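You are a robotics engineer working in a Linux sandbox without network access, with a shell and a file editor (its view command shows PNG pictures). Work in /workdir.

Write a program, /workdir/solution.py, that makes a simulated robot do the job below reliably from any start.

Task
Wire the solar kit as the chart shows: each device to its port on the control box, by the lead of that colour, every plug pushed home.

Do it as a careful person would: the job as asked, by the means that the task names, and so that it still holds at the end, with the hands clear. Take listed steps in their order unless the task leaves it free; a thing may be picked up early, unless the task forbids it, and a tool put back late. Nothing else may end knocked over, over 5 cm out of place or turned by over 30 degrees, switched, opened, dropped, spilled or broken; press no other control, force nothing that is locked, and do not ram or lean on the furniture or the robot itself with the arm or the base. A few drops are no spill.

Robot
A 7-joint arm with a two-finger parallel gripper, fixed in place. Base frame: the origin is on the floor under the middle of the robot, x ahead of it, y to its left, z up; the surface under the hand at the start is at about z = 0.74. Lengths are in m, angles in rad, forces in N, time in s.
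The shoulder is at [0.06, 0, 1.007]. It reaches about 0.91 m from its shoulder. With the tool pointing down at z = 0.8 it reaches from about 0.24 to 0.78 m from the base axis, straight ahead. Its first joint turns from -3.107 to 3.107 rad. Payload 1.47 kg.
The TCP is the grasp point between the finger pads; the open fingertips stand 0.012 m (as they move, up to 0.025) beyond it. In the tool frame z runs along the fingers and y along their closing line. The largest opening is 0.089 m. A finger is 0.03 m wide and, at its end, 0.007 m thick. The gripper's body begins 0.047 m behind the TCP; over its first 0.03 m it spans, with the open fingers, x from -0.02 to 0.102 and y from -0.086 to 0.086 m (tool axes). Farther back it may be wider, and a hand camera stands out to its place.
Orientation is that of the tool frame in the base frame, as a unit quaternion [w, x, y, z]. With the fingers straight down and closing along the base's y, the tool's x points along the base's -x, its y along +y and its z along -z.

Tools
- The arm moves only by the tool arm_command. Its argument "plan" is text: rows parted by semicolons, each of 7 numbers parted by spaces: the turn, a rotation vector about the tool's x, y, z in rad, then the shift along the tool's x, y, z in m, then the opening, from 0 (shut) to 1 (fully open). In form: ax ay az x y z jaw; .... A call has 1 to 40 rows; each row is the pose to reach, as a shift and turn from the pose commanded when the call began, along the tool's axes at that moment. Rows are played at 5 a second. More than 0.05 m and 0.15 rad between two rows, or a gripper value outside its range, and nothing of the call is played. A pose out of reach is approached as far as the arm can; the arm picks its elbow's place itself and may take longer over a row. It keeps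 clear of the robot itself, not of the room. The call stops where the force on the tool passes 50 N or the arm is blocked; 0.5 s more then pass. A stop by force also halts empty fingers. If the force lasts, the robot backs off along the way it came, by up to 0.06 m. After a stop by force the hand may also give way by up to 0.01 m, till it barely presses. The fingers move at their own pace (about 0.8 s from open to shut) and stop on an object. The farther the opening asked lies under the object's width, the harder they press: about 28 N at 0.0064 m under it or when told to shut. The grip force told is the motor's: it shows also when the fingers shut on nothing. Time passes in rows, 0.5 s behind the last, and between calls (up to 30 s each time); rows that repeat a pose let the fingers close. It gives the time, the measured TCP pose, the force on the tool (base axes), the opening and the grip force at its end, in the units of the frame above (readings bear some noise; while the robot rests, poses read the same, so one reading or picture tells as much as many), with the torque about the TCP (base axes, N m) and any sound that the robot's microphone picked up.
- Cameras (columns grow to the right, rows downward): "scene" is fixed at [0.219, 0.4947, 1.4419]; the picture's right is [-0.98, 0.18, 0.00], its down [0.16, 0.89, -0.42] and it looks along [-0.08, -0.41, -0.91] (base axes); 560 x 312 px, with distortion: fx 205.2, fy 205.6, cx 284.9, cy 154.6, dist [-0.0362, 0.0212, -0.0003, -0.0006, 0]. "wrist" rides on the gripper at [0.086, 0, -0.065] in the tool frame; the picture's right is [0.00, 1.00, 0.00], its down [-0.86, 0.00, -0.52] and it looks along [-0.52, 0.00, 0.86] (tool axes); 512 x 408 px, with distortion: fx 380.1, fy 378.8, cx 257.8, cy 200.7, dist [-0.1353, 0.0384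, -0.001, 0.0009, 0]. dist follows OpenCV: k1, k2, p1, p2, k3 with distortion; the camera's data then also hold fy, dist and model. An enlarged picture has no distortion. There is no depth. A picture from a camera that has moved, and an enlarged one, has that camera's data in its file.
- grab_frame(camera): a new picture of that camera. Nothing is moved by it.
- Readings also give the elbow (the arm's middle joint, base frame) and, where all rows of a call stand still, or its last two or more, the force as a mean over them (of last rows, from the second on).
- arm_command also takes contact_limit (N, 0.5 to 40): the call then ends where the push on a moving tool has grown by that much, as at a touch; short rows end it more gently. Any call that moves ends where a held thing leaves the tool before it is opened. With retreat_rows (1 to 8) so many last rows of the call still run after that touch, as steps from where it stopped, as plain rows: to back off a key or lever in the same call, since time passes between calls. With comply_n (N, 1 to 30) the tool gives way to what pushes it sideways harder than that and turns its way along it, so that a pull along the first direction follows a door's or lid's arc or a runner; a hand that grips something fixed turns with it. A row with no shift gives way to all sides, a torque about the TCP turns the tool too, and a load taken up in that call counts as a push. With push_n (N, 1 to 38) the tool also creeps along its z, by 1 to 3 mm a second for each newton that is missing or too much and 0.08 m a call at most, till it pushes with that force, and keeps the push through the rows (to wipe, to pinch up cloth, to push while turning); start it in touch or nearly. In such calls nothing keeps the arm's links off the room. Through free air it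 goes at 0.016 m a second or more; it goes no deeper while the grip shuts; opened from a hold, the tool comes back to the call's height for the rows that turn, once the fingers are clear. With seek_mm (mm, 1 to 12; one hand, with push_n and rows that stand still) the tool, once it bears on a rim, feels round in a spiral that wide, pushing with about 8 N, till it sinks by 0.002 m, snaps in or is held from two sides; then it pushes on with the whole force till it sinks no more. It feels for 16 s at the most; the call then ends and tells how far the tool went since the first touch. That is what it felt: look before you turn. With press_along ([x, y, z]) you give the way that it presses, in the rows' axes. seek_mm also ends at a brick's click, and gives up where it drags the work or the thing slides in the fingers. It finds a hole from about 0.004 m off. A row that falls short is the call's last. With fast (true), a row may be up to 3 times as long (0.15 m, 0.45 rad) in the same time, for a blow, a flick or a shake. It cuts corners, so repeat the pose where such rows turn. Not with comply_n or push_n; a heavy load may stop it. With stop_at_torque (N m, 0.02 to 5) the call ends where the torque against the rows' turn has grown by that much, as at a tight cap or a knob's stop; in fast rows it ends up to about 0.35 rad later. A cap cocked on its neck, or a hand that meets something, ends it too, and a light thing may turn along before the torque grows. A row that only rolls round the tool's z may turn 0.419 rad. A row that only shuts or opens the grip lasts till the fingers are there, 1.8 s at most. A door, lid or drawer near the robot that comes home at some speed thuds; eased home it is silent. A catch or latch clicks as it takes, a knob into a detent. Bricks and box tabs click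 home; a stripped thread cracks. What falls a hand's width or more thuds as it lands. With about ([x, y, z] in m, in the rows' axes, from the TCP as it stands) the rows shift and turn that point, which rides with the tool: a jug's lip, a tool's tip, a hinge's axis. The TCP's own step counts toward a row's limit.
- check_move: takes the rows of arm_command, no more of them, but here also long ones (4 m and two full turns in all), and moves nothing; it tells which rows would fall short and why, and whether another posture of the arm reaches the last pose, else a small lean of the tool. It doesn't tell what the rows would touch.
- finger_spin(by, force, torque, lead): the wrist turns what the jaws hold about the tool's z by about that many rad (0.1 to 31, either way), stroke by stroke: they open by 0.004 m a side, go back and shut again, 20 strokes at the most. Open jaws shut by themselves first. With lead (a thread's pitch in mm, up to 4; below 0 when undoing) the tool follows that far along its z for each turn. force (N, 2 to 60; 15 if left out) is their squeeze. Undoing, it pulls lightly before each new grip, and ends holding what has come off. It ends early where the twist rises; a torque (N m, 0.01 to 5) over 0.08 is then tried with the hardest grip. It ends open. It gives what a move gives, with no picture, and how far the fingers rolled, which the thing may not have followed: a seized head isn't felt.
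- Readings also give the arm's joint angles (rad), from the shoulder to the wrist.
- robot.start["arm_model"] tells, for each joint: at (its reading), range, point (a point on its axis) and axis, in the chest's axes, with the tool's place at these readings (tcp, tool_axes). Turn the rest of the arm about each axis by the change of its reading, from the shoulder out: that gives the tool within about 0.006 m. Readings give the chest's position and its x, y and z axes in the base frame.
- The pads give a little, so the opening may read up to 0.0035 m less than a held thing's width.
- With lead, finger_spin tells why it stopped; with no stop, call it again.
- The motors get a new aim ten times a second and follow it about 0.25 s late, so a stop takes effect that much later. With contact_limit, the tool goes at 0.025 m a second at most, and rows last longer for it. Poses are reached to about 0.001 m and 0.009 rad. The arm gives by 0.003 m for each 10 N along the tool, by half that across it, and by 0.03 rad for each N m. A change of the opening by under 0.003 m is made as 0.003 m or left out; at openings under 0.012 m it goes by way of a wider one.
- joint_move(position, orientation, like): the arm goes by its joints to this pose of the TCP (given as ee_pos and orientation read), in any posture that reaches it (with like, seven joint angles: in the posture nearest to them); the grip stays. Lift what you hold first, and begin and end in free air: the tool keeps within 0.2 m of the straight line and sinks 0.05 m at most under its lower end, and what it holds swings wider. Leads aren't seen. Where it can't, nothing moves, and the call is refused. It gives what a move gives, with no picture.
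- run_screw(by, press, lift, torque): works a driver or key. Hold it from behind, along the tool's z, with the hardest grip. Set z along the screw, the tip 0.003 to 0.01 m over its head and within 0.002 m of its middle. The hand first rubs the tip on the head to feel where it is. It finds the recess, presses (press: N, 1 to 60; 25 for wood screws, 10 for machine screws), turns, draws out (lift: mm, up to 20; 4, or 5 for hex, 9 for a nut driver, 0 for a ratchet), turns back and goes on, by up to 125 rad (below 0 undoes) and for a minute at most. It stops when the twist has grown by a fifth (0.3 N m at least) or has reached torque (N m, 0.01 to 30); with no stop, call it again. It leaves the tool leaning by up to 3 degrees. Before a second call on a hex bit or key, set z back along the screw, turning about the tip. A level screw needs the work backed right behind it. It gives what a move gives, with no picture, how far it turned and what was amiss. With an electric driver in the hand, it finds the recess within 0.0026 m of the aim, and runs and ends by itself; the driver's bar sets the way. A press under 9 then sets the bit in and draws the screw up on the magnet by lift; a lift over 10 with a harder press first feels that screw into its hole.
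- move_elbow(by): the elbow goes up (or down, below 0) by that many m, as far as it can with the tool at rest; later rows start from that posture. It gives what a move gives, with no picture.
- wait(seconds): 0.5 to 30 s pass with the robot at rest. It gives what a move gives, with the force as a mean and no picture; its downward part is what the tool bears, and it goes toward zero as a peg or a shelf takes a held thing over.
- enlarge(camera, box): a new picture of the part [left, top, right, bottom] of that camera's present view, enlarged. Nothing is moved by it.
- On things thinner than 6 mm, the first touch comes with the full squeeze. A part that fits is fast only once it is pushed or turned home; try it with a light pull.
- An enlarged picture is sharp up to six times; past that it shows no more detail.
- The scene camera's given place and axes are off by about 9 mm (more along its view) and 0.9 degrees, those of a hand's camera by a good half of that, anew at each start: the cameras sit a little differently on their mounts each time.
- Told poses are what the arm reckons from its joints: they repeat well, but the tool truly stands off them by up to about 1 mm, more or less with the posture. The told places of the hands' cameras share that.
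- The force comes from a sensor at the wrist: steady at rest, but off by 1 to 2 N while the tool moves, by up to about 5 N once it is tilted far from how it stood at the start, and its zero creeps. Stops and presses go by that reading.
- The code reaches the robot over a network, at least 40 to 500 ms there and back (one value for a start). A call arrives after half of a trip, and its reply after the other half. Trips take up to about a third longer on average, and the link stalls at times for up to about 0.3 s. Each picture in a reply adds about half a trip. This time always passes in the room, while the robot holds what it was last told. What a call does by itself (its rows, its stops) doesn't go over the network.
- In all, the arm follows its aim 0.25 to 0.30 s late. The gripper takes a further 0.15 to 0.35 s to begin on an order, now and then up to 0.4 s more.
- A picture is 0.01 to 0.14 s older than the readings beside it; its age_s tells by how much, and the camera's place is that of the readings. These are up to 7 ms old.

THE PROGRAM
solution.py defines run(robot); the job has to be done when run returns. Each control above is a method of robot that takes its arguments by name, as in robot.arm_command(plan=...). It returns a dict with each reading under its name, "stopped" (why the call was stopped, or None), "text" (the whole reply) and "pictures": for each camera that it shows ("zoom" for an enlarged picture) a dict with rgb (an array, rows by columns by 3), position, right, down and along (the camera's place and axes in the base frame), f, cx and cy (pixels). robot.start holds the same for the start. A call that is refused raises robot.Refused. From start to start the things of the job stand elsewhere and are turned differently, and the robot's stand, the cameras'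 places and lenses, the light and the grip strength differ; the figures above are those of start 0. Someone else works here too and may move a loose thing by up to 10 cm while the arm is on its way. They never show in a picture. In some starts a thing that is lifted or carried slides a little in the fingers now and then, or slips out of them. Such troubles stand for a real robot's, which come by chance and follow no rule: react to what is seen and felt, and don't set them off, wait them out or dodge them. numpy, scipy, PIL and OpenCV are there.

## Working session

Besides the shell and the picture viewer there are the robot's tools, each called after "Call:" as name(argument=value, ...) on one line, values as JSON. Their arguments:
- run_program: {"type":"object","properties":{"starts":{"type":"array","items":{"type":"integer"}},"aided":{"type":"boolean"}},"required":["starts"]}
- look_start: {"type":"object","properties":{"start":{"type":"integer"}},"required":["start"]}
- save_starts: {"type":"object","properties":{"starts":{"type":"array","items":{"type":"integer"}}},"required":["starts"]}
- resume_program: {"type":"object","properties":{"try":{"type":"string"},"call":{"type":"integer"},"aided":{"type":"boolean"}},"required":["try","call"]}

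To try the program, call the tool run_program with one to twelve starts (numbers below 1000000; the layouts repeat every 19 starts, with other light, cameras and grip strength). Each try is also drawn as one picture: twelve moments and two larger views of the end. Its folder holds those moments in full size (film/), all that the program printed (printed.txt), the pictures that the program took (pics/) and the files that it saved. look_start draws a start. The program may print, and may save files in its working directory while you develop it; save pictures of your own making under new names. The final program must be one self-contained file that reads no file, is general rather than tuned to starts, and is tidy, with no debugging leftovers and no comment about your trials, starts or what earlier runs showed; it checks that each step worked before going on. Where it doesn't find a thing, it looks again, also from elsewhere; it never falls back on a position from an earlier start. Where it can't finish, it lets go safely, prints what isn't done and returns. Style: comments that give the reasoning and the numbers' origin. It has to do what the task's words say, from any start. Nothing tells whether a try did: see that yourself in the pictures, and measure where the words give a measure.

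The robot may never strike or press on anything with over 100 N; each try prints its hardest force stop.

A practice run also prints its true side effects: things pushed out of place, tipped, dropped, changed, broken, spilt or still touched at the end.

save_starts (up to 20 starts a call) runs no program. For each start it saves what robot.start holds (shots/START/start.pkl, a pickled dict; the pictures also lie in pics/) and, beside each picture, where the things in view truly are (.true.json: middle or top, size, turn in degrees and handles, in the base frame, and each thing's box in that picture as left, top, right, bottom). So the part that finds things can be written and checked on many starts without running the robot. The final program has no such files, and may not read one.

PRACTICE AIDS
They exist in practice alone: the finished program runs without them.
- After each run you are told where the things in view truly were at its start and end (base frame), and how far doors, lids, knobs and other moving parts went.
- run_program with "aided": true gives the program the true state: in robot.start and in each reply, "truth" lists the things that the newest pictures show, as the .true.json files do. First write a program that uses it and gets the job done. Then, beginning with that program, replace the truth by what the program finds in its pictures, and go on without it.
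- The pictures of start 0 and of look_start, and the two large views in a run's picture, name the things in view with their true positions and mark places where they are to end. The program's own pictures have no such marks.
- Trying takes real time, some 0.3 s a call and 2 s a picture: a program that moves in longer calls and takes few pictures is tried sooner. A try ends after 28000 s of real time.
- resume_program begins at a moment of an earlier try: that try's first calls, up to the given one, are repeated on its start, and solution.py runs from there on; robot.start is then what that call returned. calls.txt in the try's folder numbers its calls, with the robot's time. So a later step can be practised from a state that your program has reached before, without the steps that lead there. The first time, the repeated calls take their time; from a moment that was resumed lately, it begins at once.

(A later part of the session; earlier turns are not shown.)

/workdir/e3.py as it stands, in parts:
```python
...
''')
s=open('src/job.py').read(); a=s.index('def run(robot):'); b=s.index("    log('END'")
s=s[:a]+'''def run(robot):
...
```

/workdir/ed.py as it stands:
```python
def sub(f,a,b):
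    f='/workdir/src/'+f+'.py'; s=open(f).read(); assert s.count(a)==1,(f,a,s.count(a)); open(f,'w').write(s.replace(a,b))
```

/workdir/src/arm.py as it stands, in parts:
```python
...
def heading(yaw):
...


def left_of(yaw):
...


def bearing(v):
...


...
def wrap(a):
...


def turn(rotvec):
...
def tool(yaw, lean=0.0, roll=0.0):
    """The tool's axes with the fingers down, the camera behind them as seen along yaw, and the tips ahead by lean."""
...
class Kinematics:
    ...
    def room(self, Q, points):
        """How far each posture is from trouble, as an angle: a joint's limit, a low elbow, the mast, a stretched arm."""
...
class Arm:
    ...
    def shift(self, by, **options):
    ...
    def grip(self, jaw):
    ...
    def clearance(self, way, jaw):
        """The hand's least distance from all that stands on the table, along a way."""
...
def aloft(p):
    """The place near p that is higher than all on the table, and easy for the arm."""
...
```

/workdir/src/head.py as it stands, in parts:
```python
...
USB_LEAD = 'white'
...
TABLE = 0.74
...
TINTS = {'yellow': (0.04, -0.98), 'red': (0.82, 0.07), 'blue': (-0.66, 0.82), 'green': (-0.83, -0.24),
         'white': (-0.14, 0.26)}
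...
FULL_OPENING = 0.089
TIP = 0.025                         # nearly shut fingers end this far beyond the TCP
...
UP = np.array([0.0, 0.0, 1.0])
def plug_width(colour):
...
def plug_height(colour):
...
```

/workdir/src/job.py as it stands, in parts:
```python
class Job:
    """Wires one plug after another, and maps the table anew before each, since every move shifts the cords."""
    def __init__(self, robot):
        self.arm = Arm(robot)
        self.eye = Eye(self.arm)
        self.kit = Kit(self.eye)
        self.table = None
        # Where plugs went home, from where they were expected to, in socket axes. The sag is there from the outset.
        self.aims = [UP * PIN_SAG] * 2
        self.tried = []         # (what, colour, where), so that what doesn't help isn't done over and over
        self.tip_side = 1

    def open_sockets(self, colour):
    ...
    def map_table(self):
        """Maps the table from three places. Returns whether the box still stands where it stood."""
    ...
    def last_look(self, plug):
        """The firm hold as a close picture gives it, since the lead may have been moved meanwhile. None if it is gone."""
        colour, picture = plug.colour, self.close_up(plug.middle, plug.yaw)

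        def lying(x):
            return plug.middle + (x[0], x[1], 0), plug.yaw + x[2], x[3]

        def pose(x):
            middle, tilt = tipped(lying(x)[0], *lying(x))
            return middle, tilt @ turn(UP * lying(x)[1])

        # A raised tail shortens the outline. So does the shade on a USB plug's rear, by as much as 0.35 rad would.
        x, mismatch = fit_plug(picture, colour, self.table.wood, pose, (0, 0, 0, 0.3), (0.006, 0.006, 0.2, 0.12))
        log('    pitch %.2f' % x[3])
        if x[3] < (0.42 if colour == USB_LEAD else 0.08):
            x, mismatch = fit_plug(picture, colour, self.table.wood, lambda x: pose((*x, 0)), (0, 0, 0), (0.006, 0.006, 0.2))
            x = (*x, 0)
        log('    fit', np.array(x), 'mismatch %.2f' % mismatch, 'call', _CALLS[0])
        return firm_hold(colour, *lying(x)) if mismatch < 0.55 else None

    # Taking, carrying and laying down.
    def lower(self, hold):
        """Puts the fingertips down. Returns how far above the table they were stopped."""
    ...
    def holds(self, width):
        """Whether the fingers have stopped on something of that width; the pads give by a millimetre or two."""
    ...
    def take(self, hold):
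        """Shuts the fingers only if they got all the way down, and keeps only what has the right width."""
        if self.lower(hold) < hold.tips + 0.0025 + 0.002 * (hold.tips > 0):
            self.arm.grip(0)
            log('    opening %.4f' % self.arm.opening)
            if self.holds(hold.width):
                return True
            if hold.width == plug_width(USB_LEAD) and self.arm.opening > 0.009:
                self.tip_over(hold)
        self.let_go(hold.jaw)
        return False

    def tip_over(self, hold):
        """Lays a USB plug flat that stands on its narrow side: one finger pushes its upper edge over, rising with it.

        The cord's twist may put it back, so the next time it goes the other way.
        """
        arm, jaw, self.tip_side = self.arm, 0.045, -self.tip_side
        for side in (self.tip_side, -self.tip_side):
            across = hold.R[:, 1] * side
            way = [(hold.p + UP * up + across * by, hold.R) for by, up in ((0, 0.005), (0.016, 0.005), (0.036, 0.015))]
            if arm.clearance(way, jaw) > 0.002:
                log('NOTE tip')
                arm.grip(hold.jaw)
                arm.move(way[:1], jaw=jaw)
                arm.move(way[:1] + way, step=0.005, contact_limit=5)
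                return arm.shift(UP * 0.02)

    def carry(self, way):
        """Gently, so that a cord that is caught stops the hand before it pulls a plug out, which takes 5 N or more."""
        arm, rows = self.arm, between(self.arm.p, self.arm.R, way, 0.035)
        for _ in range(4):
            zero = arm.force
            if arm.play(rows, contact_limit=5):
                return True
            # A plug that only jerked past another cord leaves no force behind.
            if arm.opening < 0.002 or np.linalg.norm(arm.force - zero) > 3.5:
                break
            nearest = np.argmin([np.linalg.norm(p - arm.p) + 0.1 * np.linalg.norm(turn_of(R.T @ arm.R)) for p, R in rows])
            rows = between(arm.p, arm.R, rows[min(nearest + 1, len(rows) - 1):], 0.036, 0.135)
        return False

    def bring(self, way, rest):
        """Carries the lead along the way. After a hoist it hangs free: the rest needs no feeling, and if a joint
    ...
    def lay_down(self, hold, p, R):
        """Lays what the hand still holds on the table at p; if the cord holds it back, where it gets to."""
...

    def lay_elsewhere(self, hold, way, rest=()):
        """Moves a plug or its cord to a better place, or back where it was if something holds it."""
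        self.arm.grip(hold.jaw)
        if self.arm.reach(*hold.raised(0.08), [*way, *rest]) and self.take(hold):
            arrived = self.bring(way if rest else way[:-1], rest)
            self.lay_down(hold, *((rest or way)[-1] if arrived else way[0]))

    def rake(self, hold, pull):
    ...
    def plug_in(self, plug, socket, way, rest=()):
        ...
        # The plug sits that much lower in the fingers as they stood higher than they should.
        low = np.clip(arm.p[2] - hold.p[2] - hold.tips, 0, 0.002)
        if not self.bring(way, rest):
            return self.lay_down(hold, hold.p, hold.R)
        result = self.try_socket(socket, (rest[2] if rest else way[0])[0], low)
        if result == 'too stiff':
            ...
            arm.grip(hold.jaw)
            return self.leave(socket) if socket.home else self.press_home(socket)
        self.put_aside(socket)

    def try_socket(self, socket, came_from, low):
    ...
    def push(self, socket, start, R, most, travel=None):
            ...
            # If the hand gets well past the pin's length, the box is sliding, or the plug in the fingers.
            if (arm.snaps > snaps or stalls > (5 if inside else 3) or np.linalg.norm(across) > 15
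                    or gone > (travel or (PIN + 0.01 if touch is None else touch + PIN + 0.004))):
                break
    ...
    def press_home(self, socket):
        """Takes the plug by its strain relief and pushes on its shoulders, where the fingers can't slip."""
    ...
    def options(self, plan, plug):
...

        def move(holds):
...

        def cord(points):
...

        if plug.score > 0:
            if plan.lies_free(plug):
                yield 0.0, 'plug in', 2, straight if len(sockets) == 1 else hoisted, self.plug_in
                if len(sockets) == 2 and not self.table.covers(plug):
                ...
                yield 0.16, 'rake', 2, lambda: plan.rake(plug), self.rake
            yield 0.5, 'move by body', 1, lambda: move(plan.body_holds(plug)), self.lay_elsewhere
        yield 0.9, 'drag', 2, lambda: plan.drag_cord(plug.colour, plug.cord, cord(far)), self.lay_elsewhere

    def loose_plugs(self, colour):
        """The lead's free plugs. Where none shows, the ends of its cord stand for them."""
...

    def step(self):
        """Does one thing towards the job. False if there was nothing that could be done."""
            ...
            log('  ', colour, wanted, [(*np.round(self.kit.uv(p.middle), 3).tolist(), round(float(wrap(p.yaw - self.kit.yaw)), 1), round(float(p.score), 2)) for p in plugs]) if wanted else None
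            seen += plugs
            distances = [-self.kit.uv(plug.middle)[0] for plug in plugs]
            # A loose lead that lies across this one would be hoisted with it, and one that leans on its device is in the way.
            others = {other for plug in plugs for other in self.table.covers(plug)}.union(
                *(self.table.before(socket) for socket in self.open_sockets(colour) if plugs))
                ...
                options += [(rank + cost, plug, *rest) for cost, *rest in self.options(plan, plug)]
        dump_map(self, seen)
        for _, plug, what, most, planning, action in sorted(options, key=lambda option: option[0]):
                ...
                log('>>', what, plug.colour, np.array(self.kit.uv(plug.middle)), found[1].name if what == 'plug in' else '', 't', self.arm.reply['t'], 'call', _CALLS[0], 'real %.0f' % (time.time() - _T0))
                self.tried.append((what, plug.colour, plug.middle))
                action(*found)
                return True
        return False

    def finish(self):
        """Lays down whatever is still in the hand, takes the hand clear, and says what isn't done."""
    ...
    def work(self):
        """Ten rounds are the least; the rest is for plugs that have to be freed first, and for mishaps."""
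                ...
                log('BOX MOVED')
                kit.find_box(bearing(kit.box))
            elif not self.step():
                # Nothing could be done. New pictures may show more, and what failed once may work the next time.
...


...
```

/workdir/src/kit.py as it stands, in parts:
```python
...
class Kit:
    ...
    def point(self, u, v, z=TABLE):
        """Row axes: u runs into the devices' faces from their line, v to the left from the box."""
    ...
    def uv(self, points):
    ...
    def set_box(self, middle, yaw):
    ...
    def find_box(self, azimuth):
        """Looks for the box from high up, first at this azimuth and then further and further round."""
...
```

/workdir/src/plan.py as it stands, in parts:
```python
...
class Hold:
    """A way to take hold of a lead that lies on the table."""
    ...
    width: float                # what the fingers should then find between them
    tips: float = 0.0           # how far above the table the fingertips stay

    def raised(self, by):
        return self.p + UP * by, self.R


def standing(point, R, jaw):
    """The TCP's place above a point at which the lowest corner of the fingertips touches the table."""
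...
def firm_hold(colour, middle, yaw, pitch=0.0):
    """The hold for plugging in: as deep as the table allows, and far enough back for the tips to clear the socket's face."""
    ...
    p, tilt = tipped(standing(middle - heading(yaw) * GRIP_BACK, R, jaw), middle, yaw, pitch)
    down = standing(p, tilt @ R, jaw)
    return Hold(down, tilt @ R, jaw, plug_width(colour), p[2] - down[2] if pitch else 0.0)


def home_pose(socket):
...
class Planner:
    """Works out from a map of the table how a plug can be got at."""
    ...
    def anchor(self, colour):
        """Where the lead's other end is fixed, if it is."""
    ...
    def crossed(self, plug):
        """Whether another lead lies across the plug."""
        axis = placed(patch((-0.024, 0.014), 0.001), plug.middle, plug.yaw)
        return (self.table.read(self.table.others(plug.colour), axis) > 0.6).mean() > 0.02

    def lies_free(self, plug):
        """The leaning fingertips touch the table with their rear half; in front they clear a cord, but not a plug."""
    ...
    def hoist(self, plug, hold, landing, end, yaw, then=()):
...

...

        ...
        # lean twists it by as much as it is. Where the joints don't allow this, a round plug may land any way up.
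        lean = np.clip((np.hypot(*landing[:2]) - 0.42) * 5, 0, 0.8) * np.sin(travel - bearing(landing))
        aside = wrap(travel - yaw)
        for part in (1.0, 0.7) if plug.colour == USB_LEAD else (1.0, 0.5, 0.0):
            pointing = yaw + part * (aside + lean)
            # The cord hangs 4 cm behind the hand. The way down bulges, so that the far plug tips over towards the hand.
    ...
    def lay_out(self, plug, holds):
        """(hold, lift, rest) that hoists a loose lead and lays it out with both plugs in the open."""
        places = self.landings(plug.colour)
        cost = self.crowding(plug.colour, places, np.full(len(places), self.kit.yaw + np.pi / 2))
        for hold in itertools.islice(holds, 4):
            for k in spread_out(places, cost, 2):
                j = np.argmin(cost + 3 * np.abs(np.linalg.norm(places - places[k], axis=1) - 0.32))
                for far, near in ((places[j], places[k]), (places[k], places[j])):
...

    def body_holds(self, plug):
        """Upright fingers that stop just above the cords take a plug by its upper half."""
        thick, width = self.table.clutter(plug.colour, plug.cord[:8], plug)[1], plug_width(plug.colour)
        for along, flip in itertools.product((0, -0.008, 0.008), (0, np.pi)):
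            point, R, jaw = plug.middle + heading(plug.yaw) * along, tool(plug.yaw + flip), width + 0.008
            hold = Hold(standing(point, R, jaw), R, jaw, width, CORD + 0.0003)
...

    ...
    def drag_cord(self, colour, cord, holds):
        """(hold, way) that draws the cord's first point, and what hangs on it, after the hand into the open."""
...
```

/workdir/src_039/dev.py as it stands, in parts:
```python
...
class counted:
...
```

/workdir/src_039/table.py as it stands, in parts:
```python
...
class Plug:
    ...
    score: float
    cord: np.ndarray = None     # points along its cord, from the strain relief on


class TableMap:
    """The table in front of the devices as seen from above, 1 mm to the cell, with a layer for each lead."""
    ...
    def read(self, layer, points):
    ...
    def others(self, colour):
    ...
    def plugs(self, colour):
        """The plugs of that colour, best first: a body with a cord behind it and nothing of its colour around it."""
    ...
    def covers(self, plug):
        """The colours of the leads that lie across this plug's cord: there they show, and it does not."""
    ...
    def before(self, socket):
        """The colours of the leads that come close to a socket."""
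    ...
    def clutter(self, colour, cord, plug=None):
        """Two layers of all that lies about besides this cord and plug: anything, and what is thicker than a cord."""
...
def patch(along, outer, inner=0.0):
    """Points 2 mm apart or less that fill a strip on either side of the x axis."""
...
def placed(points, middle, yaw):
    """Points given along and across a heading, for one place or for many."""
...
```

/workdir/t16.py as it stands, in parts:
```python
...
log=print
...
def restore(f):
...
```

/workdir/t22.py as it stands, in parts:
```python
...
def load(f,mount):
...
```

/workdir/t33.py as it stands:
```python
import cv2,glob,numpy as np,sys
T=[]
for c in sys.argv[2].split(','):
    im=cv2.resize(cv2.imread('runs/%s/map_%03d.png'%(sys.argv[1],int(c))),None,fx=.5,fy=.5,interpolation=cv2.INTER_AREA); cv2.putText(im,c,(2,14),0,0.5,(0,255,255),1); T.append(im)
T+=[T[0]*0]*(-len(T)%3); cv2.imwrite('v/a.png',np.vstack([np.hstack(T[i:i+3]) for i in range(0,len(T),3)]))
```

View /workdir/v/a.png

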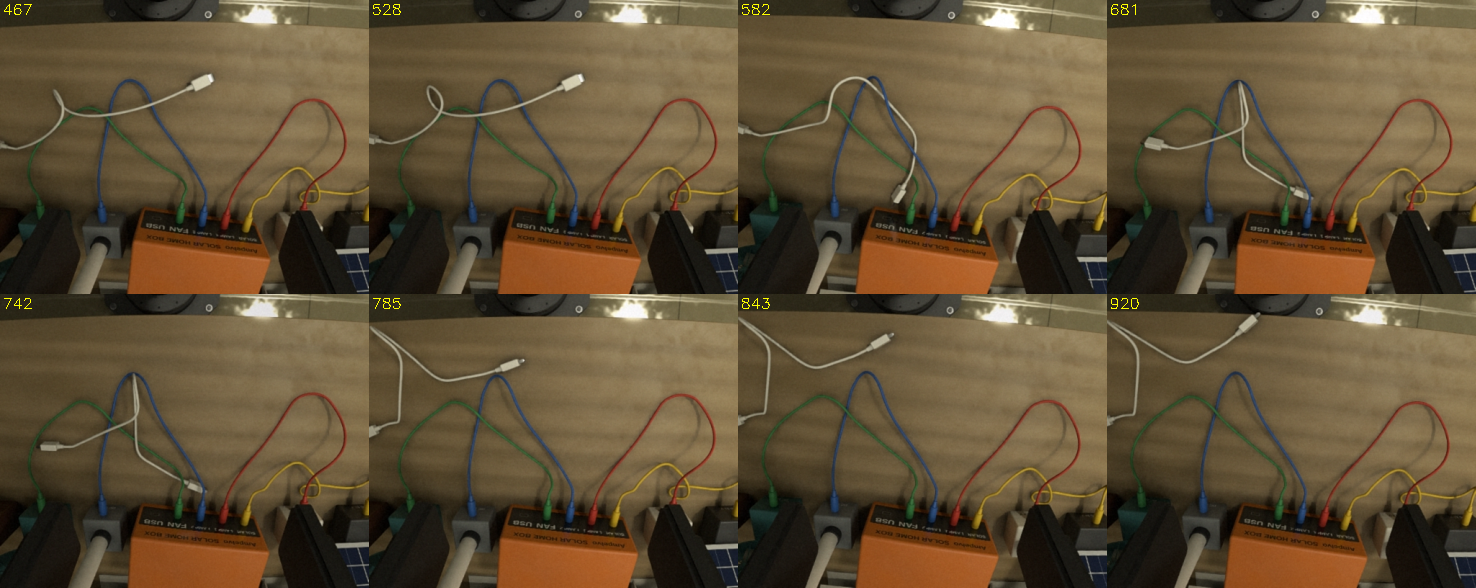

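```bash
cd /workdir && cat > e4.py <<'EOF'
from ed import sub
# hovering cords
sub('plan','''        """Whether another lead lies across the plug."""
        axis = placed(patch((-0.024, 0.014), 0.001), plug.middle, plug.yaw)
        return (self.table.read(self.table.others(plug.colour), axis) > 0.6).mean() > 0.02
''','''        """Whether another lead runs over the plug, so that it would get between the fingers and be lifted with it.

        A lead that is plugged in may hover, and the map then shows it up to about 8 mm from where it is.
        """
        def runs_over(colour):
            reach = plug_width(plug.colour) / 2 + (-0.002 if self.anchor(colour) is None else 0.007)
            zone = placed(patch((-0.024, 0.014), reach), plug.middle, plug.yaw)
            return (self.table.read(self.table.layers[colour], zone) > 0.6).sum() > 3

        return any(runs_over(colour) for colour in TINTS if colour != plug.colour)
''')
sub('job','''            yield 0.5, 'move by body', 1, lambda: move(plan.body_holds(plug)), self.lay_elsewhere
        yield 0.9, 'drag', 2, lambda: plan.drag_cord(plug.colour, plug.cord, cord(far)), self.lay_elsewhere
''','''            yield 0.5 + 0.5 * plan.crossed(plug), 'move by body', 1, lambda: move(plan.body_holds(plug)), self.lay_elsewhere
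        yield 0.9, 'drag', 2, lambda: plan.drag_cord(plug.colour, plug.cord, cord(far)), self.lay_elsewhere
''')
# USB plugs on edge
sub('table','''    cord: np.ndarray = None     # points along its cord, from the strain relief on
''','''    cord: np.ndarray = None     # points along its cord, from the strain relief on
    on_edge: bool = False       # a USB plug that the fingers have found standing on its narrow side
''')
sub('plan','''        thick, width = self.table.clutter(plug.colour, plug.cord[:8], plug)[1], plug_width(plug.colour)
''','''        thick = self.table.clutter(plug.colour, plug.cord[:8], plug)[1]
        width = plug_height(plug.colour) if plug.on_edge else plug_width(plug.colour)
''')
sub('plan','''R, jaw = plug.middle + heading(plug.yaw) * along, tool(plug.yaw + flip), width + 0.008''','''R, jaw = plug.middle + heading(plug.yaw) * along, tool(plug.yaw + flip), plug_width(plug.colour) + 0.008''')
sub('plan','''        lean = np.clip((np.hypot(*landing[:2]) - 0.42) * 5, 0, 0.8) * np.sin(travel - bearing(landing))
        aside = wrap(travel - yaw)
        for part in (1.0, 0.7) if plug.colour == USB_LEAD else (1.0, 0.5, 0.0):
''','''        # A plug that is held on its edge makes the lead hang a quarter turn off, so that is paid out crosswise.
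        lean = np.clip((np.hypot(*landing[:2]) - 0.42) * 5, 0, 0.8) * np.sin(travel - bearing(landing))
        for part, off in (((1.0, np.pi / 2), (1.0, -np.pi / 2)) if plug.on_edge else
                          ((1.0, 0), (0.7, 0)) if plug.colour == USB_LEAD else ((1.0, 0), (0.5, 0), (0.0, 0))):
            aside = wrap(travel + off - yaw)
''')
sub('plan','''np.abs(np.linalg.norm(places - places[k], axis=1) - 0.32))''','''np.abs(np.linalg.norm(places - places[k], axis=1) - 0.38))''')
sub('plan','''        """(hold, lift, rest) that hoists a loose lead and lays it out with both plugs in the open."""''','''        """(hold, lift, rest) that hoists a loose lead and lays it out with both plugs in the open.

        They are put 38 cm apart: with more slack, the bend that every lead keeps in its middle would curl into a loop.
        """''')
sub('job','''        self.tip_side = 1
''','''        self.on_edge = []       # where the fingers have found a USB plug standing on its narrow side
        self.tips = 0           # how often such a plug has been pushed over
''')
sub('job','''            if hold.width == plug_width(USB_LEAD) and self.arm.opening > 0.009:
                self.tip_over(hold)
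''','''            if hold.width == plug_width(USB_LEAD) and self.holds(plug_height(USB_LEAD)):
                self.on_edge.append(hold.p + hold.R[:, 2] * TIP)
''')
s=open('src/job.py').read()
a=s.index('    def tip_over(self, hold):'); b=s.index('    def carry(self, way):')
s=s[:a]+'''    def tip_over(self, hold):
        """Lays a USB plug flat that stands on its narrow side: one finger pushes its upper edge over, rising with it.

        The cord's twist may put it back, so the next time it goes the other way.
        """
        arm, jaw = self.arm, 0.045
        self.tips += 1
        arm.grip(hold.jaw)
        for side in (-1) ** self.tips * np.array([1, -1]):
            way = [(hold.p + UP * up + hold.R[:, 1] * side * by, hold.R) for by, up in ((0, 0.005), (0.016, 0.005), (0.036, 0.015))]
            if arm.clearance(way, jaw) > 0.002:
                if arm.reach(*hold.raised(0.08), way) and self.lower(hold) < 0.008:
                    arm.move(way[:1], jaw=jaw)
                    arm.move(way[:1] + way, step=0.005, contact_limit=5)
                arm.shift(UP * 0.09)
                return

'''+s[b:]
open('src/job.py','w').write(s)
sub('job','''        if plug.score > 0:
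            if plan.lies_free(plug):
''','''        if plug.on_edge and len(sockets) == 1:
            yield 0.05, 'tip over', 2, lambda: next(([hold] for hold in plan.body_holds(plug)), None), self.tip_over
        if plug.score > 0:
            if plan.lies_free(plug) and not plug.on_edge:
''')
sub('job','''            seen += plugs
''','''            seen += plugs
            for plug in plugs:
                plug.on_edge = colour == USB_LEAD and any(np.linalg.norm(plug.middle - place) < 0.02 for place in self.on_edge)
''')
sub('job','''                self.tried.append((what, plug.colour, plug.middle))
''','''                self.tried.append((what, plug.colour, plug.middle))
                if plug.on_edge:
                    self.on_edge = []       # whatever is done now may lay it flat
''')
# pitch
sub('job','''        if x[3] < (0.42 if colour == USB_LEAD else 0.08):
''','''        if x[3] < (0.42 if colour == USB_LEAD else 0.12):
''')
sub('job','''        return firm_hold(colour, *lying(x)) if mismatch < 0.55 else None
''','''        # The outline tends to overstate the pitch, by up to about 0.15 rad.
        return firm_hold(colour, *lying(x)[:2], max(x[3] - 0.07, 0)) if mismatch < 0.55 else None
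''')
sub('plan','''    tips: float = 0.0           # how far above the table the fingertips stay
''','''    tips: float = 0.0           # how far above the table the fingertips stay
    seat: float = 0.0           # at which such height a plug would sit in them as one does that lay flat
''')
sub('plan','''    down = standing(p, tilt @ R, jaw)
    return Hold(down, tilt @ R, jaw, plug_width(colour), p[2] - down[2] if pitch else 0.0)
''','''    down = standing(p, tilt @ R, jaw)
    # A raised tail leaves room to reach 5 mm further round the plug, in case it is raised less than it seems.
    return Hold(down, tilt @ R, jaw, plug_width(colour), max(p[2] - down[2] - 0.005, 0.0), p[2] - down[2])
''')
sub('job','''np.clip(arm.p[2] - hold.p[2] - hold.tips, 0, 0.002)''','''np.clip(arm.p[2] - hold.p[2] - hold.seat, -min(hold.seat, 0.005), 0.002)''')
# a lost plug
sub('job','''            if (arm.snaps > snaps or stalls > (5 if inside else 3) or np.linalg.norm(across) > 15
''','''            if (arm.snaps > snaps or arm.opening < 0.002 or stalls > (5 if inside else 3) or np.linalg.norm(across) > 15
''')
sub('job',''' else 'stuck' if inside else 'missed\'''',''' else 'stuck' if inside and arm.opening > 0.002 else 'missed\'''')
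# retreat by feel
sub('job','''            arrived = self.bring(way if rest else way[:-1], rest)
            self.lay_down(hold, *((rest or way)[-1] if arrived else way[0]))
''','''            if self.bring(way if rest else way[:-1], rest):
                self.lay_down(hold, *(rest or way)[-1])
            else:
                self.put_back(hold)
''')
sub('job','''            return self.lay_down(hold, hold.p, hold.R)
''','''            return self.put_back(hold)
''')
sub('job','''    def lay_elsewhere(self''','''    def put_back(self, hold):
        """Lays down a lead that something holds back, and gets clear by feel, since a cord may hang on a finger.

        A cord that is plugged in at both ends is taut 25 cm up. If it stops the hand, the hand is worked free.
        """
        arm = self.arm
        self.lay_down(hold, hold.p, hold.R)
        low, R = arm.p, arm.R
        for jaw, swing in ((arm.jaw, 0), (0.06, 0.9), (0.06, -0.9), (0.012, 0), (FULL_OPENING, 1.6), (FULL_OPENING, -1.6)):
            if arm.clearance([(low, R), (low, turn(UP * swing) @ R)], jaw) > 0.004:
                arm.move([(low, turn(UP * swing) @ R)], jaw, contact_limit=5)
                if arm.move([(low + UP * 0.1, arm.R), (aloft(low), arm.R)], contact_limit=4) or not arm.reply['stopped']:
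                    return
                log('NOTE hooked')

    def lay_elsewhere(self''')
sub('job','''                kit.find_box(bearing(kit.box))
            elif not self.step():''','''                setbacks += not (kit.find_box(bearing(kit.box)) and self.map_table())
            elif not self.step():''')
EOF
python3 e4.py && sh build.sh src/plan.py src/job.py && cat t16.py | head -30
```

```text
exec(open('util.py').read())
import pickle,sys,time
log=print
class Rb: pass
def restore(f):
    S=pickle.load(open(f,'rb')); r=Rb(); r.start=dict(S['start'],ft_force=[0,0,0],text=''); job=Job.__new__(Job); job.arm=Arm(r); job.arm.q=S['q']
    e=Rb(); e.arm=job.arm; job.eye=e; k=job.kit=Kit(e); k.origin,k.yaw=S['origin'],S['yaw']; k.set_box(S['box'],S['box_yaw']); job.arm.gap=k.gap
    for s,(p,y,f) in zip(k.sockets,S['sockets']): s.place,s.yaw,s.filled=p,y,f
    M=job.table=TableMap(k.origin,k.yaw,k.is_open); job.tried=S['tried']; job.refused=[]
    for c,v in S['layers'].items(): a=cv2.imdecode(v,0)/np.float32(255); M.layers[c][:len(a)]=a
    return job
if __name__=='__main__':
  for f in sys.argv[1:]:
    job=restore(f); plan=Planner(job.kit,job.table); print(f)
    for c in TINTS:
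        ss=job.open_sockets(c)
        for p in job.table.plugs(c)[:len(ss)]:
            t=time.time(); print(c,np.round(job.kit.uv(p.middle),2),job.table.covers(p),'free',plan.lies_free(p),end=' ')
            w=plan.hoist_to(p,*ss); print('  NONE' if not w else '',end=''); print('%.1f'%(time.time()-t)) if not w else None
```

```bash
cd /workdir && cat > e5.py <<'EOF'
from ed import sub
sub('job','''            often = sum((w, c) == (what, plug.colour) and np.linalg.norm(p - plug.middle) < 0.015 for w, c, p in self.tried)
''','''            deed = what, plug.colour, plug.on_edge
            often = sum(done == deed and np.linalg.norm(place - plug.middle) < 0.015 for done, place in self.tried)
''')
sub('job','self.tried.append((what, plug.colour, plug.middle))','self.tried.append((deed, plug.middle))')
sub('job','# (what, colour, where), so that','# (what, where), so that')
EOF
python3 e5.py && sh build.sh src/plan.py src/job.py && cat util.py | head -5 && cat > t35.py <<'EOF'
from t16 import *
import glob,re
n=0
for d in sorted(glob.glob('runs/039_*')+glob.glob('runs/041_*')):
    for m in re.finditer(r'>> (plug in|move by body) (\w+) \[\s*(\S+)\s+(\S+?)\s*\].* call (\d+)',open(d+'/log.txt').read()):
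        if int(m[5])>470: continue
        job=restore(d+'/state_%03d.pkl'%int(m[5])); plan=Planner(job.kit,job.table); P=job.table.plugs(m[2])
        p=min(P,key=lambda p:np.linalg.norm(p.middle-job.kit.point(float(m[3]),float(m[4])))); n+=1
        if plan.crossed(p): print(d[5:],m[1],m[2],m[5],end='; ')
print(n)
EOF
timeout 500 python3 t35.py
```

```text
for f in ('head','dev','arm','see','table','kit','plan','job'): exec(open(f'/workdir/src/{f}.py').read())
import json,glob
def load(png,mount=np.zeros(6)):
    d=json.load(open(png[:-3]+'json')); d={k:(np.array(v) if isinstance(v,list) else v) for k,v in d.items()}
    d['rgb']=cv2.imread(png)[:,:,::-1].copy(); return Picture(d,np.array(mount))
039_start33 plug in yellow 106; 039_start34 move by body blue 224; 039_start36 move by body red 418; 041_start41 move by body green 176; 041_start41 plug in green 226; 041_start42 plug in green 163; 041_start42 move by body blue 311; 041_start57 move by body white 448; 041_start59 plug in white 232; 041_start59 move by body red 368; 041_start59 move by body red 381; 041_start59 plug in red 413; 136
```

```bash
cd /workdir && cat > e6.py <<'EOF'
from ed import sub
sub('job','''    def put_back(self, hold):
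        """Lays down a lead that something holds back, and gets clear by feel, since a cord may hang on a finger.

        A cord that is plugged in at both ends is taut 25 cm up. If it stops the hand, the hand is worked free.
        """
        arm = self.arm
        self.lay_down(hold, hold.p, hold.R)
        low, R = arm.p, arm.R
''','''    def put_back(self, hold):
        """Lays a lead that something holds back where it was taken from."""
        self.lay_down(hold, hold.p, hold.R)
        self.get_clear()

    def get_clear(self):
        """Rises by feel, since another cord may hang on a finger; one that is plugged in is taut 25 cm up.

        If that stops the hand, it goes down again, and opens and turns to shed the cord.
        """
        arm, low, R = self.arm, self.arm.p, self.arm.R
''')
EOF
python3 e6.py && cat > mk.py <<'EOF'
import sys,pickle,subprocess
run,call,body=sys.argv[1:4]
S=pickle.load(open('runs/%s/state_%03d.pkl'%(run,int(call)),'rb')); S['layers']={}; S['tried']=[]
open('ex.py','w').write('STATE=%r\n'%pickle.dumps(S)+'''
def restored(robot):
    S=pickle.loads(STATE); robot.start.update({k:S['start'][k] for k in ('arm_model','chest position','chest axes')}); robot=counted(robot)
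    robot.start.setdefault('pictures',{})
    if 'wrist' not in robot.start['pictures']: robot.start['pictures']['wrist']=robot.grab_frame(camera='wrist')['pictures']['wrist']
    job=Job(robot); k=job.kit; k.origin,k.yaw=S['origin'],S['yaw']; k.set_box(S['box'],S['box_yaw']); job.arm.gap=k.gap; job.eye.mount=S['mount']; k.row_known=True
    for s,(p,y,f) in zip(k.sockets,S['sockets']): s.place,s.yaw,s.filled,s.home=p,y,f,f
    job.table=TableMap(k.origin,k.yaw,k.is_open); job.table.wood=S['wood']
    return job
'''+open(body).read())
subprocess.run('sh build.sh src/plan.py src/job.py ex.py',shell=True)
EOF
cat > b1.py <<'EOF'
def run(robot):
    job=restored(robot); arm=job.arm
    def shot(n):
        a=job.arm.robot.grab_frame(camera='wrist')['pictures']['wrist']['rgb']; b=job.arm.robot.enlarge(camera='scene',box=[280,90,520,280])['pictures']['zoom']['rgb']
        cv2.imwrite('shot_%s.png'%n,np.hstack([a,cv2.resize(b,(512,408))])[:,:,::-1])
    shot('a'); log('p',arm.p,arm.force); job.get_clear(); log('p',arm.p,arm.force); shot('b')
    print(open('log.txt').read()[-900:])
EOF
python3 mk.py 041_start41 226 b1.py
```

```text
(no output)
```

Call:
resume_program(try="041_start41", call=241)

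```text
start 41: the program ran to its end; ended at 574 s after 9 calls; force stops 0; side effects: none; picture: runs/042_start41/film.png
truly, at the start (base frame, m): yellow lead middle [0.411, 0.161, 0.742]; yellow plug middle [0.409, 0.021, 0.746], turned -171.0 degrees; yellow plug middle [0.454, 0.028, 0.746], turned -171.0 degrees; red lead middle [0.358, -0.238, 0.742]; red plug middle [0.274, -0.127, 0.746], turned 28.0 degrees; red plug middle [0.314, -0.106, 0.746], turned 28.0 degrees; blue lead middle [0.227, 0.172, 0.742]; blue plug middle [0.228, 0.033, 0.746], turned -171.0 degrees; blue plug middle [0.272, 0.04, 0.746], turned -171.0 degrees; green lead middle [0.393, 0.301, 0.743]; green plug middle [0.417, 0.164, 0.746], turned -161.0 degrees; green plug middle [0.46, 0.179, 0.746], turned -161.0 degrees; white lead middle [0.458, -0.225, 0.742]; white plug middle [0.403, -0.103, 0.745], turned 22.0 degrees; white plug middle [0.445, -0.086, 0.745], turned 22.0 degrees; control box middle [0.587, 0.073, 0.793], turned -92.0 degrees
truly, at the end (base frame, m): yellow lead middle [0.411, 0.161, 0.742]; yellow plug middle [0.409, 0.021, 0.747], turned -172.0 degrees; yellow plug middle [0.453, 0.028, 0.747], turned -172.0 degrees; red lead middle [0.358, -0.238, 0.742]; red plug middle [0.274, -0.127, 0.747], turned 28.0 degrees; red plug middle [0.313, -0.106, 0.747], turned 28.0 degrees; blue lead middle [0.227, 0.172, 0.742]; blue plug middle [0.228, 0.033, 0.746], turned -171.0 degrees; blue plug middle [0.273, 0.04, 0.747], turned -170.0 degrees; green lead middle [0.345, -0.023, 0.746]; green plug middle [0.503, 0.029, 0.747], turned 72.0 degrees; green plug middle [0.438, -0.146, 0.746], turned 65.0 degrees; white lead middle [0.45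, -0.153, 0.785]; white plug middle [0.513, -0.002, 0.777], turned -88.0 degrees; white plug middle [0.489, -0.328, 0.776], turned -95.0 degrees; control box middle [0.587, 0.073, 0.793], turned -92.0 degrees
p [ 0.4161 -0.1332  0.8426] [ 0.5  0.  -0.2]
      stop: stopped in row 2: the force on the tool changed by as much as was aske [ 0.0013  0.0007 -0.2002] [ 1.6  1.1 -2. ]
NOTE hooked
p [ 0.416  -0.1323  1.1001] [0.4 0.1 0. ]
```

```bash
cd /workdir && python3 -c "
import cv2,numpy as np
cv2.imwrite('v/a.png',np.vstack([cv2.imread('runs/042_start41/shot_%s.png'%n) for n in 'ab']))"
```

```text
(no output)
```

View /workdir/v/a.png

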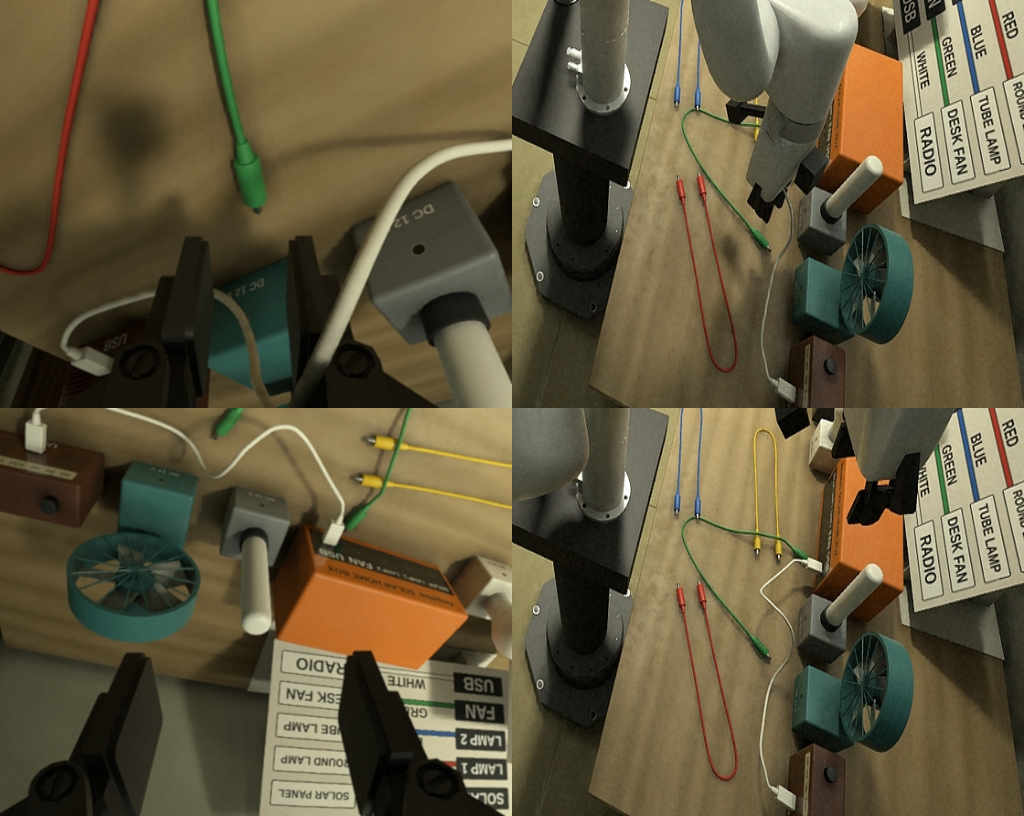

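```bash
cd /workdir && cat > e7.py <<'EOF'
from ed import sub
sub('job','''    def put_back(self, hold):
        """Lays a lead that something holds back where it was taken from."""
        self.lay_down(hold, hold.p, hold.R)
        self.get_clear()

''','')
sub('job','''            if self.bring(way if rest else way[:-1], rest):
                self.lay_down(hold, *(rest or way)[-1])
            else:
                self.put_back(hold)
''','''            arrived = self.bring(way if rest else way[:-1], rest)
            self.lay_down(hold, *((rest or way)[-1] if arrived else way[0]))
''')
sub('job','return self.put_back(hold)','return self.lay_down(hold, hold.p, hold.R)')
sub('job','''                action(*found)
''','''                action(*found)
                self.get_clear()
''')
sub('job','''                self.press_home(socket)
        return not amiss''','''                self.press_home(socket)
                self.get_clear()
        return not amiss''')
sub('job','''        arm, low, R = self.arm, self.arm.p, self.arm.R
''','''        arm, low, R = self.arm, self.arm.p, self.arm.R
        if low[2] > TABLE + 0.25:
            return
''')
sub('job','''                arm.move([(low, turn(UP * swing) @ R)], jaw, contact_limit=5)
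''','''                if arm.p is not low:
                    arm.move([(low, turn(UP * swing) @ R)], jaw, contact_limit=5)
''')
s=open('src/job.py').read()
a=s.index('        for jaw, swing in ((arm.jaw, 0)'); b=s.index('    def lay_elsewhere(self')
s=s[:a]+'''        for jaw, swing in ((0.06, 0.9), (0.06, -0.9), (0.012, 0), (FULL_OPENING, 1.6), (FULL_OPENING, -1.6), (0.03, 0)):
            if arm.move([(low + UP * 0.1, arm.R), (aloft(low), arm.R)], contact_limit=4) or not arm.reply['stopped']:
                return
            log('NOTE hooked')
            shed = [(low, arm.R), (low, turn(UP * swing) @ R)]
            if arm.clearance(shed, jaw) > 0.004:
                arm.move(shed, jaw, contact_limit=5)
            else:
                arm.move([(low, arm.R), (low - heading(self.kit.yaw) * 0.05 + left_of(self.kit.yaw) * swing * 0.04, arm.R)],
                         contact_limit=5)

'''+s[b:]
s=s.replace('''If that stops the hand, it goes down again, and opens and turns to shed the cord.''','''If that stops the hand, it goes down again, and opens and turns to shed the cord, or, near the kit, steps aside.''')
open('src/job.py','w').write(s)
EOF
python3 e7.py && cat > b2.py <<'EOF'
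def run(robot):
    job=restored(robot); job.kit.survey=lambda:True; st=job.step; n=[0]
    def step():
        n[0]+=1
        return n[0]<10 and st()
    job.step=step; job.inspect=lambda:True; job.work(); job.finish(); log('END')
EOF
python3 mk.py 041_start57 389 b2.py; python3 -c "import solution"
```

```text
(no output)
```

Call:
resume_program(try="041_start57", call=389)

```text
start 57: the program ran to its end; ended at 1274 s after 208 calls; force stops 0; side effects: none; picture: runs/043_start57/film.png
truly, at the start (base frame, m): yellow lead middle [0.465, 0.361, 0.742]; yellow plug middle [0.433, 0.226, 0.747], turned 176.0 degrees; yellow plug middle [0.477, 0.222, 0.747], turned 176.0 degrees; red lead middle [0.416, -0.225, 0.743]; red plug middle [0.327, -0.114, 0.747], turned 29.0 degrees; red plug middle [0.368, -0.096, 0.747], turned 32.0 degrees; blue lead middle [0.269, 0.205, 0.742]; blue plug middle [0.293, 0.068, 0.746], turned -161.0 degrees; blue plug middle [0.335, 0.083, 0.746], turned -161.0 degrees; green lead middle [0.491, 0.258, 0.743]; green plug middle [0.411, 0.145, 0.746], turned -168.0 degrees; green plug middle [0.455, 0.155, 0.746], turned -168.0 degrees; white lead middle [0.373, -0.1, 0.743]; white plug middle [0.385, 0.038, 0.745], turned -14.0 degrees; white plug middle [0.429, 0.027, 0.745], turned -14.0 degrees
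truly, at the end (base frame, m): yellow lead middle [0.503, 0.332, 0.759]; yellow plug middle [0.557, 0.206, 0.776], turned 79.0 degrees; yellow plug middle [0.54, 0.42, 0.777], turned -89.0 degrees; red lead middle [0.432, 0.277, 0.762]; red plug middle [0.54, 0.3, 0.776], turned 90.0 degrees; red plug middle [0.55, 0.167, 0.776], turned -99.0 degrees; blue lead middle [0.413, 0.039, 0.76]; blue plug middle [0.545, 0.13, 0.776], turned -99.0 degrees; blue plug middle [0.54, -0.04, 0.776], turned 90.0 degrees; green lead middle [0.433, -0.04, 0.751]; green plug middle [0.539, 0.092, 0.776], turned -98.0 degrees; green plug middle [0.54, -0.149, 0.776], turned 89.0 degrees; white lead middle [0.404, 0.003, 0.76]; white plug middle [0.531, 0.055, 0.776], turned -99.0 degrees; white plug middle [0.377, -0.143, 0.749], turned -53.0 degrees
Not done: the white lead is not in the radio.
```

```bash
cd /workdir; python3 sm.py 043_start57 | cut -c1-900; grep -E "landing|pitch" runs/043_start57/log.txt | tr -s ' \n' ' '; python3 t33.py 043_start57 $(ls runs/043_start57/map_* | sed 's/.*map_//; s/.png//' | paste -sd,)
```

```text
== 043_start57
6 body w(-18,-10): op11.2
22 body w(-18,-10): op11.2 STOP(force)
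41 drag w(-18,-10):
61 drag w(-16,-16):
81 cord w(-21,2): STOP(force) low3.1
95 cord w(-19,0):
117 drag w(-17,-35): op2.5
137 body w(-18,-22):
158 IN w(-18,-34)USB: home F13 NOTE idle NOTE idle NOTE idle
END
 landing [-0.17 0.03] swing 3.0 part 1.0 landing [-0.17 0.03] swing 4.6 part 1.0 landing [-0.15 0.02] swing 0.7 part 1.0 landing [-0.15 0.02] swing 0.3 part 1.0 landing [-0.15 0.02] swing -0.7 part 1.0 landing [-0.15 -0.36] swing -2.7 part 1.0 pitch 0.09 
```

View /workdir/v/a.png

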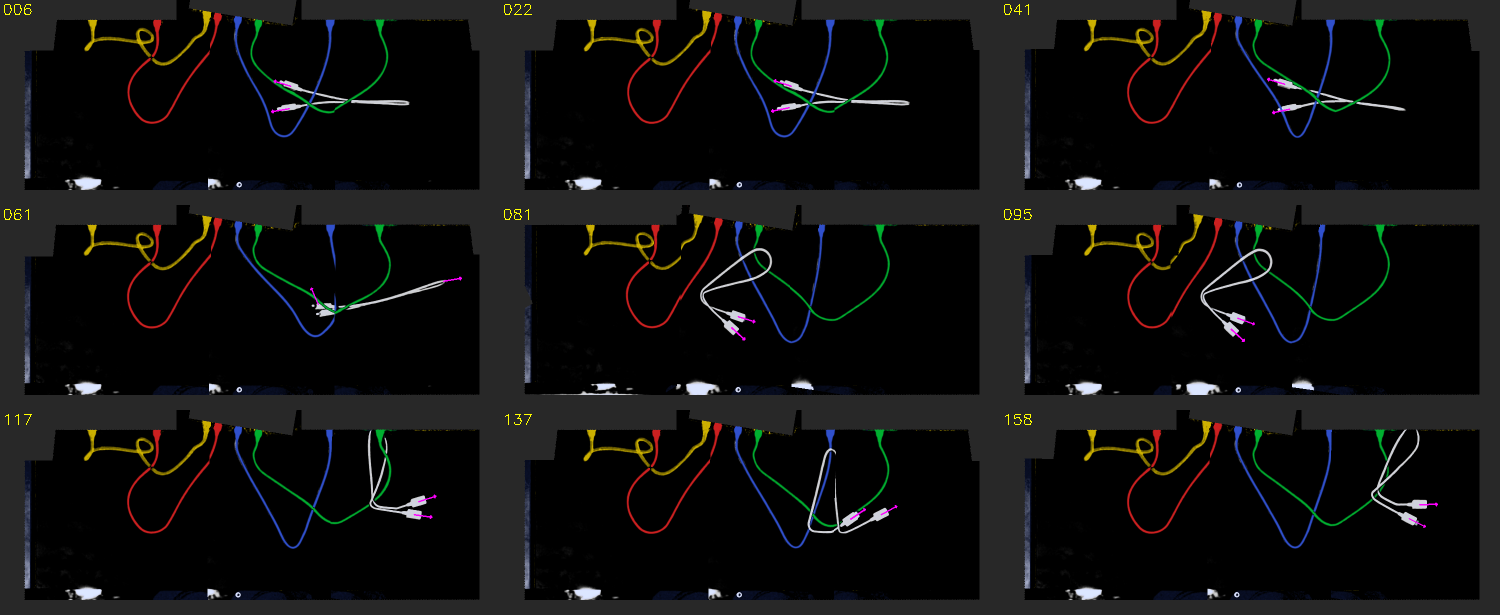

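```bash
cd /workdir && cat > e8.py <<'EOF'
s=open('src/job.py').read()
a=s.index('    def step(self):'); b=s.index('        dump_map(self, seen)')
s=s[:a]+'''    def in_the_way(self, colour, plugs):
        """The loose leads that lie across this one, and would be hoisted with it, or that lean on its device."""
        others = {other for plug in plugs for other in self.table.covers(plug)}.union(
            *(self.table.before(socket) for socket in self.open_sockets(colour) if plugs))
        return {other for other in others - {colour} if self.open_sockets(other)}

    def step(self):
        """Does one thing towards the job. False if there was nothing that could be done."""
        plan, options = Planner(self.kit, self.table), []
        leads = {colour: self.loose_plugs(colour) if self.open_sockets(colour) else [] for colour in TINTS}
        for plug in leads[USB_LEAD]:
            plug.on_edge = any(np.linalg.norm(plug.middle - place) < 0.02 for place in self.on_edge)
        # A lead that is begun is finished. Then comes the USB lead, whose plugs have to stay flat, with what lies on
        # it; then those near the kit, which later loops would cover. Each goes by its outer plug, which has more room.
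        urgent = {USB_LEAD} | self.in_the_way(USB_LEAD, leads[USB_LEAD])
        for colour, plugs in leads.items():
            log('  ', colour, len(self.open_sockets(colour)), [(*np.round(self.kit.uv(p.middle), 3).tolist(), round(float(wrap(p.yaw - self.kit.yaw)), 1), round(float(p.score), 2)) for p in plugs], self.in_the_way(colour, plugs) or '') if self.open_sockets(colour) else None
            distances = [-self.kit.uv(plug.middle)[0] for plug in plugs]
            for plug, distance in zip(plugs, distances):
                rank = -0.5 if len(self.open_sockets(colour)) == 1 else min(distances) - 0.35 * (colour in urgent)
                rank += 0.3 * bool(self.in_the_way(colour, plugs)) + 0.03 * (distance < max(distances))
                options += [(rank + cost, plug, *rest) for cost, *rest in self.options(plan, plug)]
'''+s[b:].replace('dump_map(self, seen)','dump_map(self, sum(leads.values(), []))')
open('src/job.py','w').write(s)
EOF
python3 e8.py && sh build.sh src/plan.py src/job.py && cat > t36.py <<'EOF'
from t16 import *
import glob
dump_map=lambda *a:None
def log(*a):
    if a and a[0]=='>>': print(a[1],a[2],end='; ')
for d in sorted(glob.glob('runs/039_*')+glob.glob('runs/041_*')):
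    job=restore(sorted(glob.glob(d+'/state_*.pkl'))[0]); job.tried=[]; job.on_edge=[]; job.arm.reply={'t':0}
    for n in('plug_in','lay_elsewhere','rake','get_clear'): setattr(job,n,lambda *a:None)
    Job.step.__globals__.update(log=log,dump_map=dump_map); print(d[-2:],end=' '); job.step()
EOF
timeout 500 python3 t36.py
```

```text
30 plug in white; 32 plug in white; 33 plug in white; 34 plug in white; 35 plug in white; 36 plug in green; 37 plug in white; 41 plug in white; 42 plug in white; 57 plug in white; 58 plug in white; 59 plug in white; 
```

```bash
cd /workdir && cat > t37.py <<'EOF'
from t16 import *
import glob
for d in ('runs/041_start57','runs/039_start36'):
    job=restore(sorted(glob.glob(d+'/state_*.pkl'))[0]); plan=Planner(job.kit,job.table)
    for c in TINTS:
        P=job.loose_plugs(c); print(d[-2:],c,[(np.round(job.kit.uv(p.middle),2).tolist(),bool(plan.lies_free(p)),job.table.covers(p)-{c}) for p in P],job.in_the_way(c,P))
EOF
python3 t37.py; python3 -c "
import cv2,glob,numpy as np
cv2.imwrite('v/a.png',np.hstack([cv2.imread(sorted(glob.glob(d+'/map_*'))[0])[:,450:] for d in ('runs/041_start57','runs/039_start36')]))"
```

```text
57 yellow [([-0.12, 0.09], False, set()), ([-0.08, 0.09], False, {'green'})] {'green'}
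57 red [([-0.19, -0.23], True, set()), ([-0.23, -0.24], False, {'white'})] {'white', 'green'}
57 blue [([-0.26, -0.06], True, set()), ([-0.22, -0.05], True, set())] set()
57 green [([-0.14, 0.01], True, {'yellow'}), ([-0.1, 0.02], True, {'yellow'})] {'yellow'}
57 white [([-0.17, -0.09], True, {'red'}), ([-0.13, -0.1], True, {'red'})] {'red'}
36 yellow [([-0.17, 0.15], True, set()), ([-0.12, 0.15], True, set())] {'green'}
36 red [([-0.21, -0.12], True, {'white'}), ([-0.24, -0.11], True, set())] {'white', 'green'}
36 blue [([-0.21, 0.11], True, {'white'}), ([-0.25, 0.09], True, set())] {'white', 'green'}
36 green [([-0.03, 0.02], True, set()), ([-0.07, 0.04], True, set())] set()
36 white [([-0.14, -0.07], True, {'red'}), ([-0.1, -0.07], True, set())] {'red'}
```

View /workdir/v/a.png

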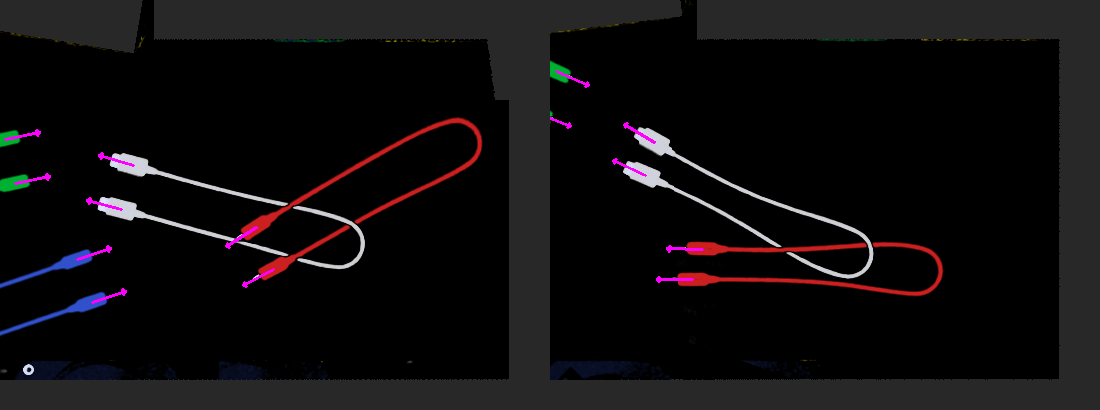

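```bash
cd /workdir && sed -i 's/0.35 \* (colour in urgent)/0.45 * (colour in urgent)/' src/job.py && sh build.sh src/plan.py src/job.py && python3 -c "import solution"
```

```text
(no output)
```

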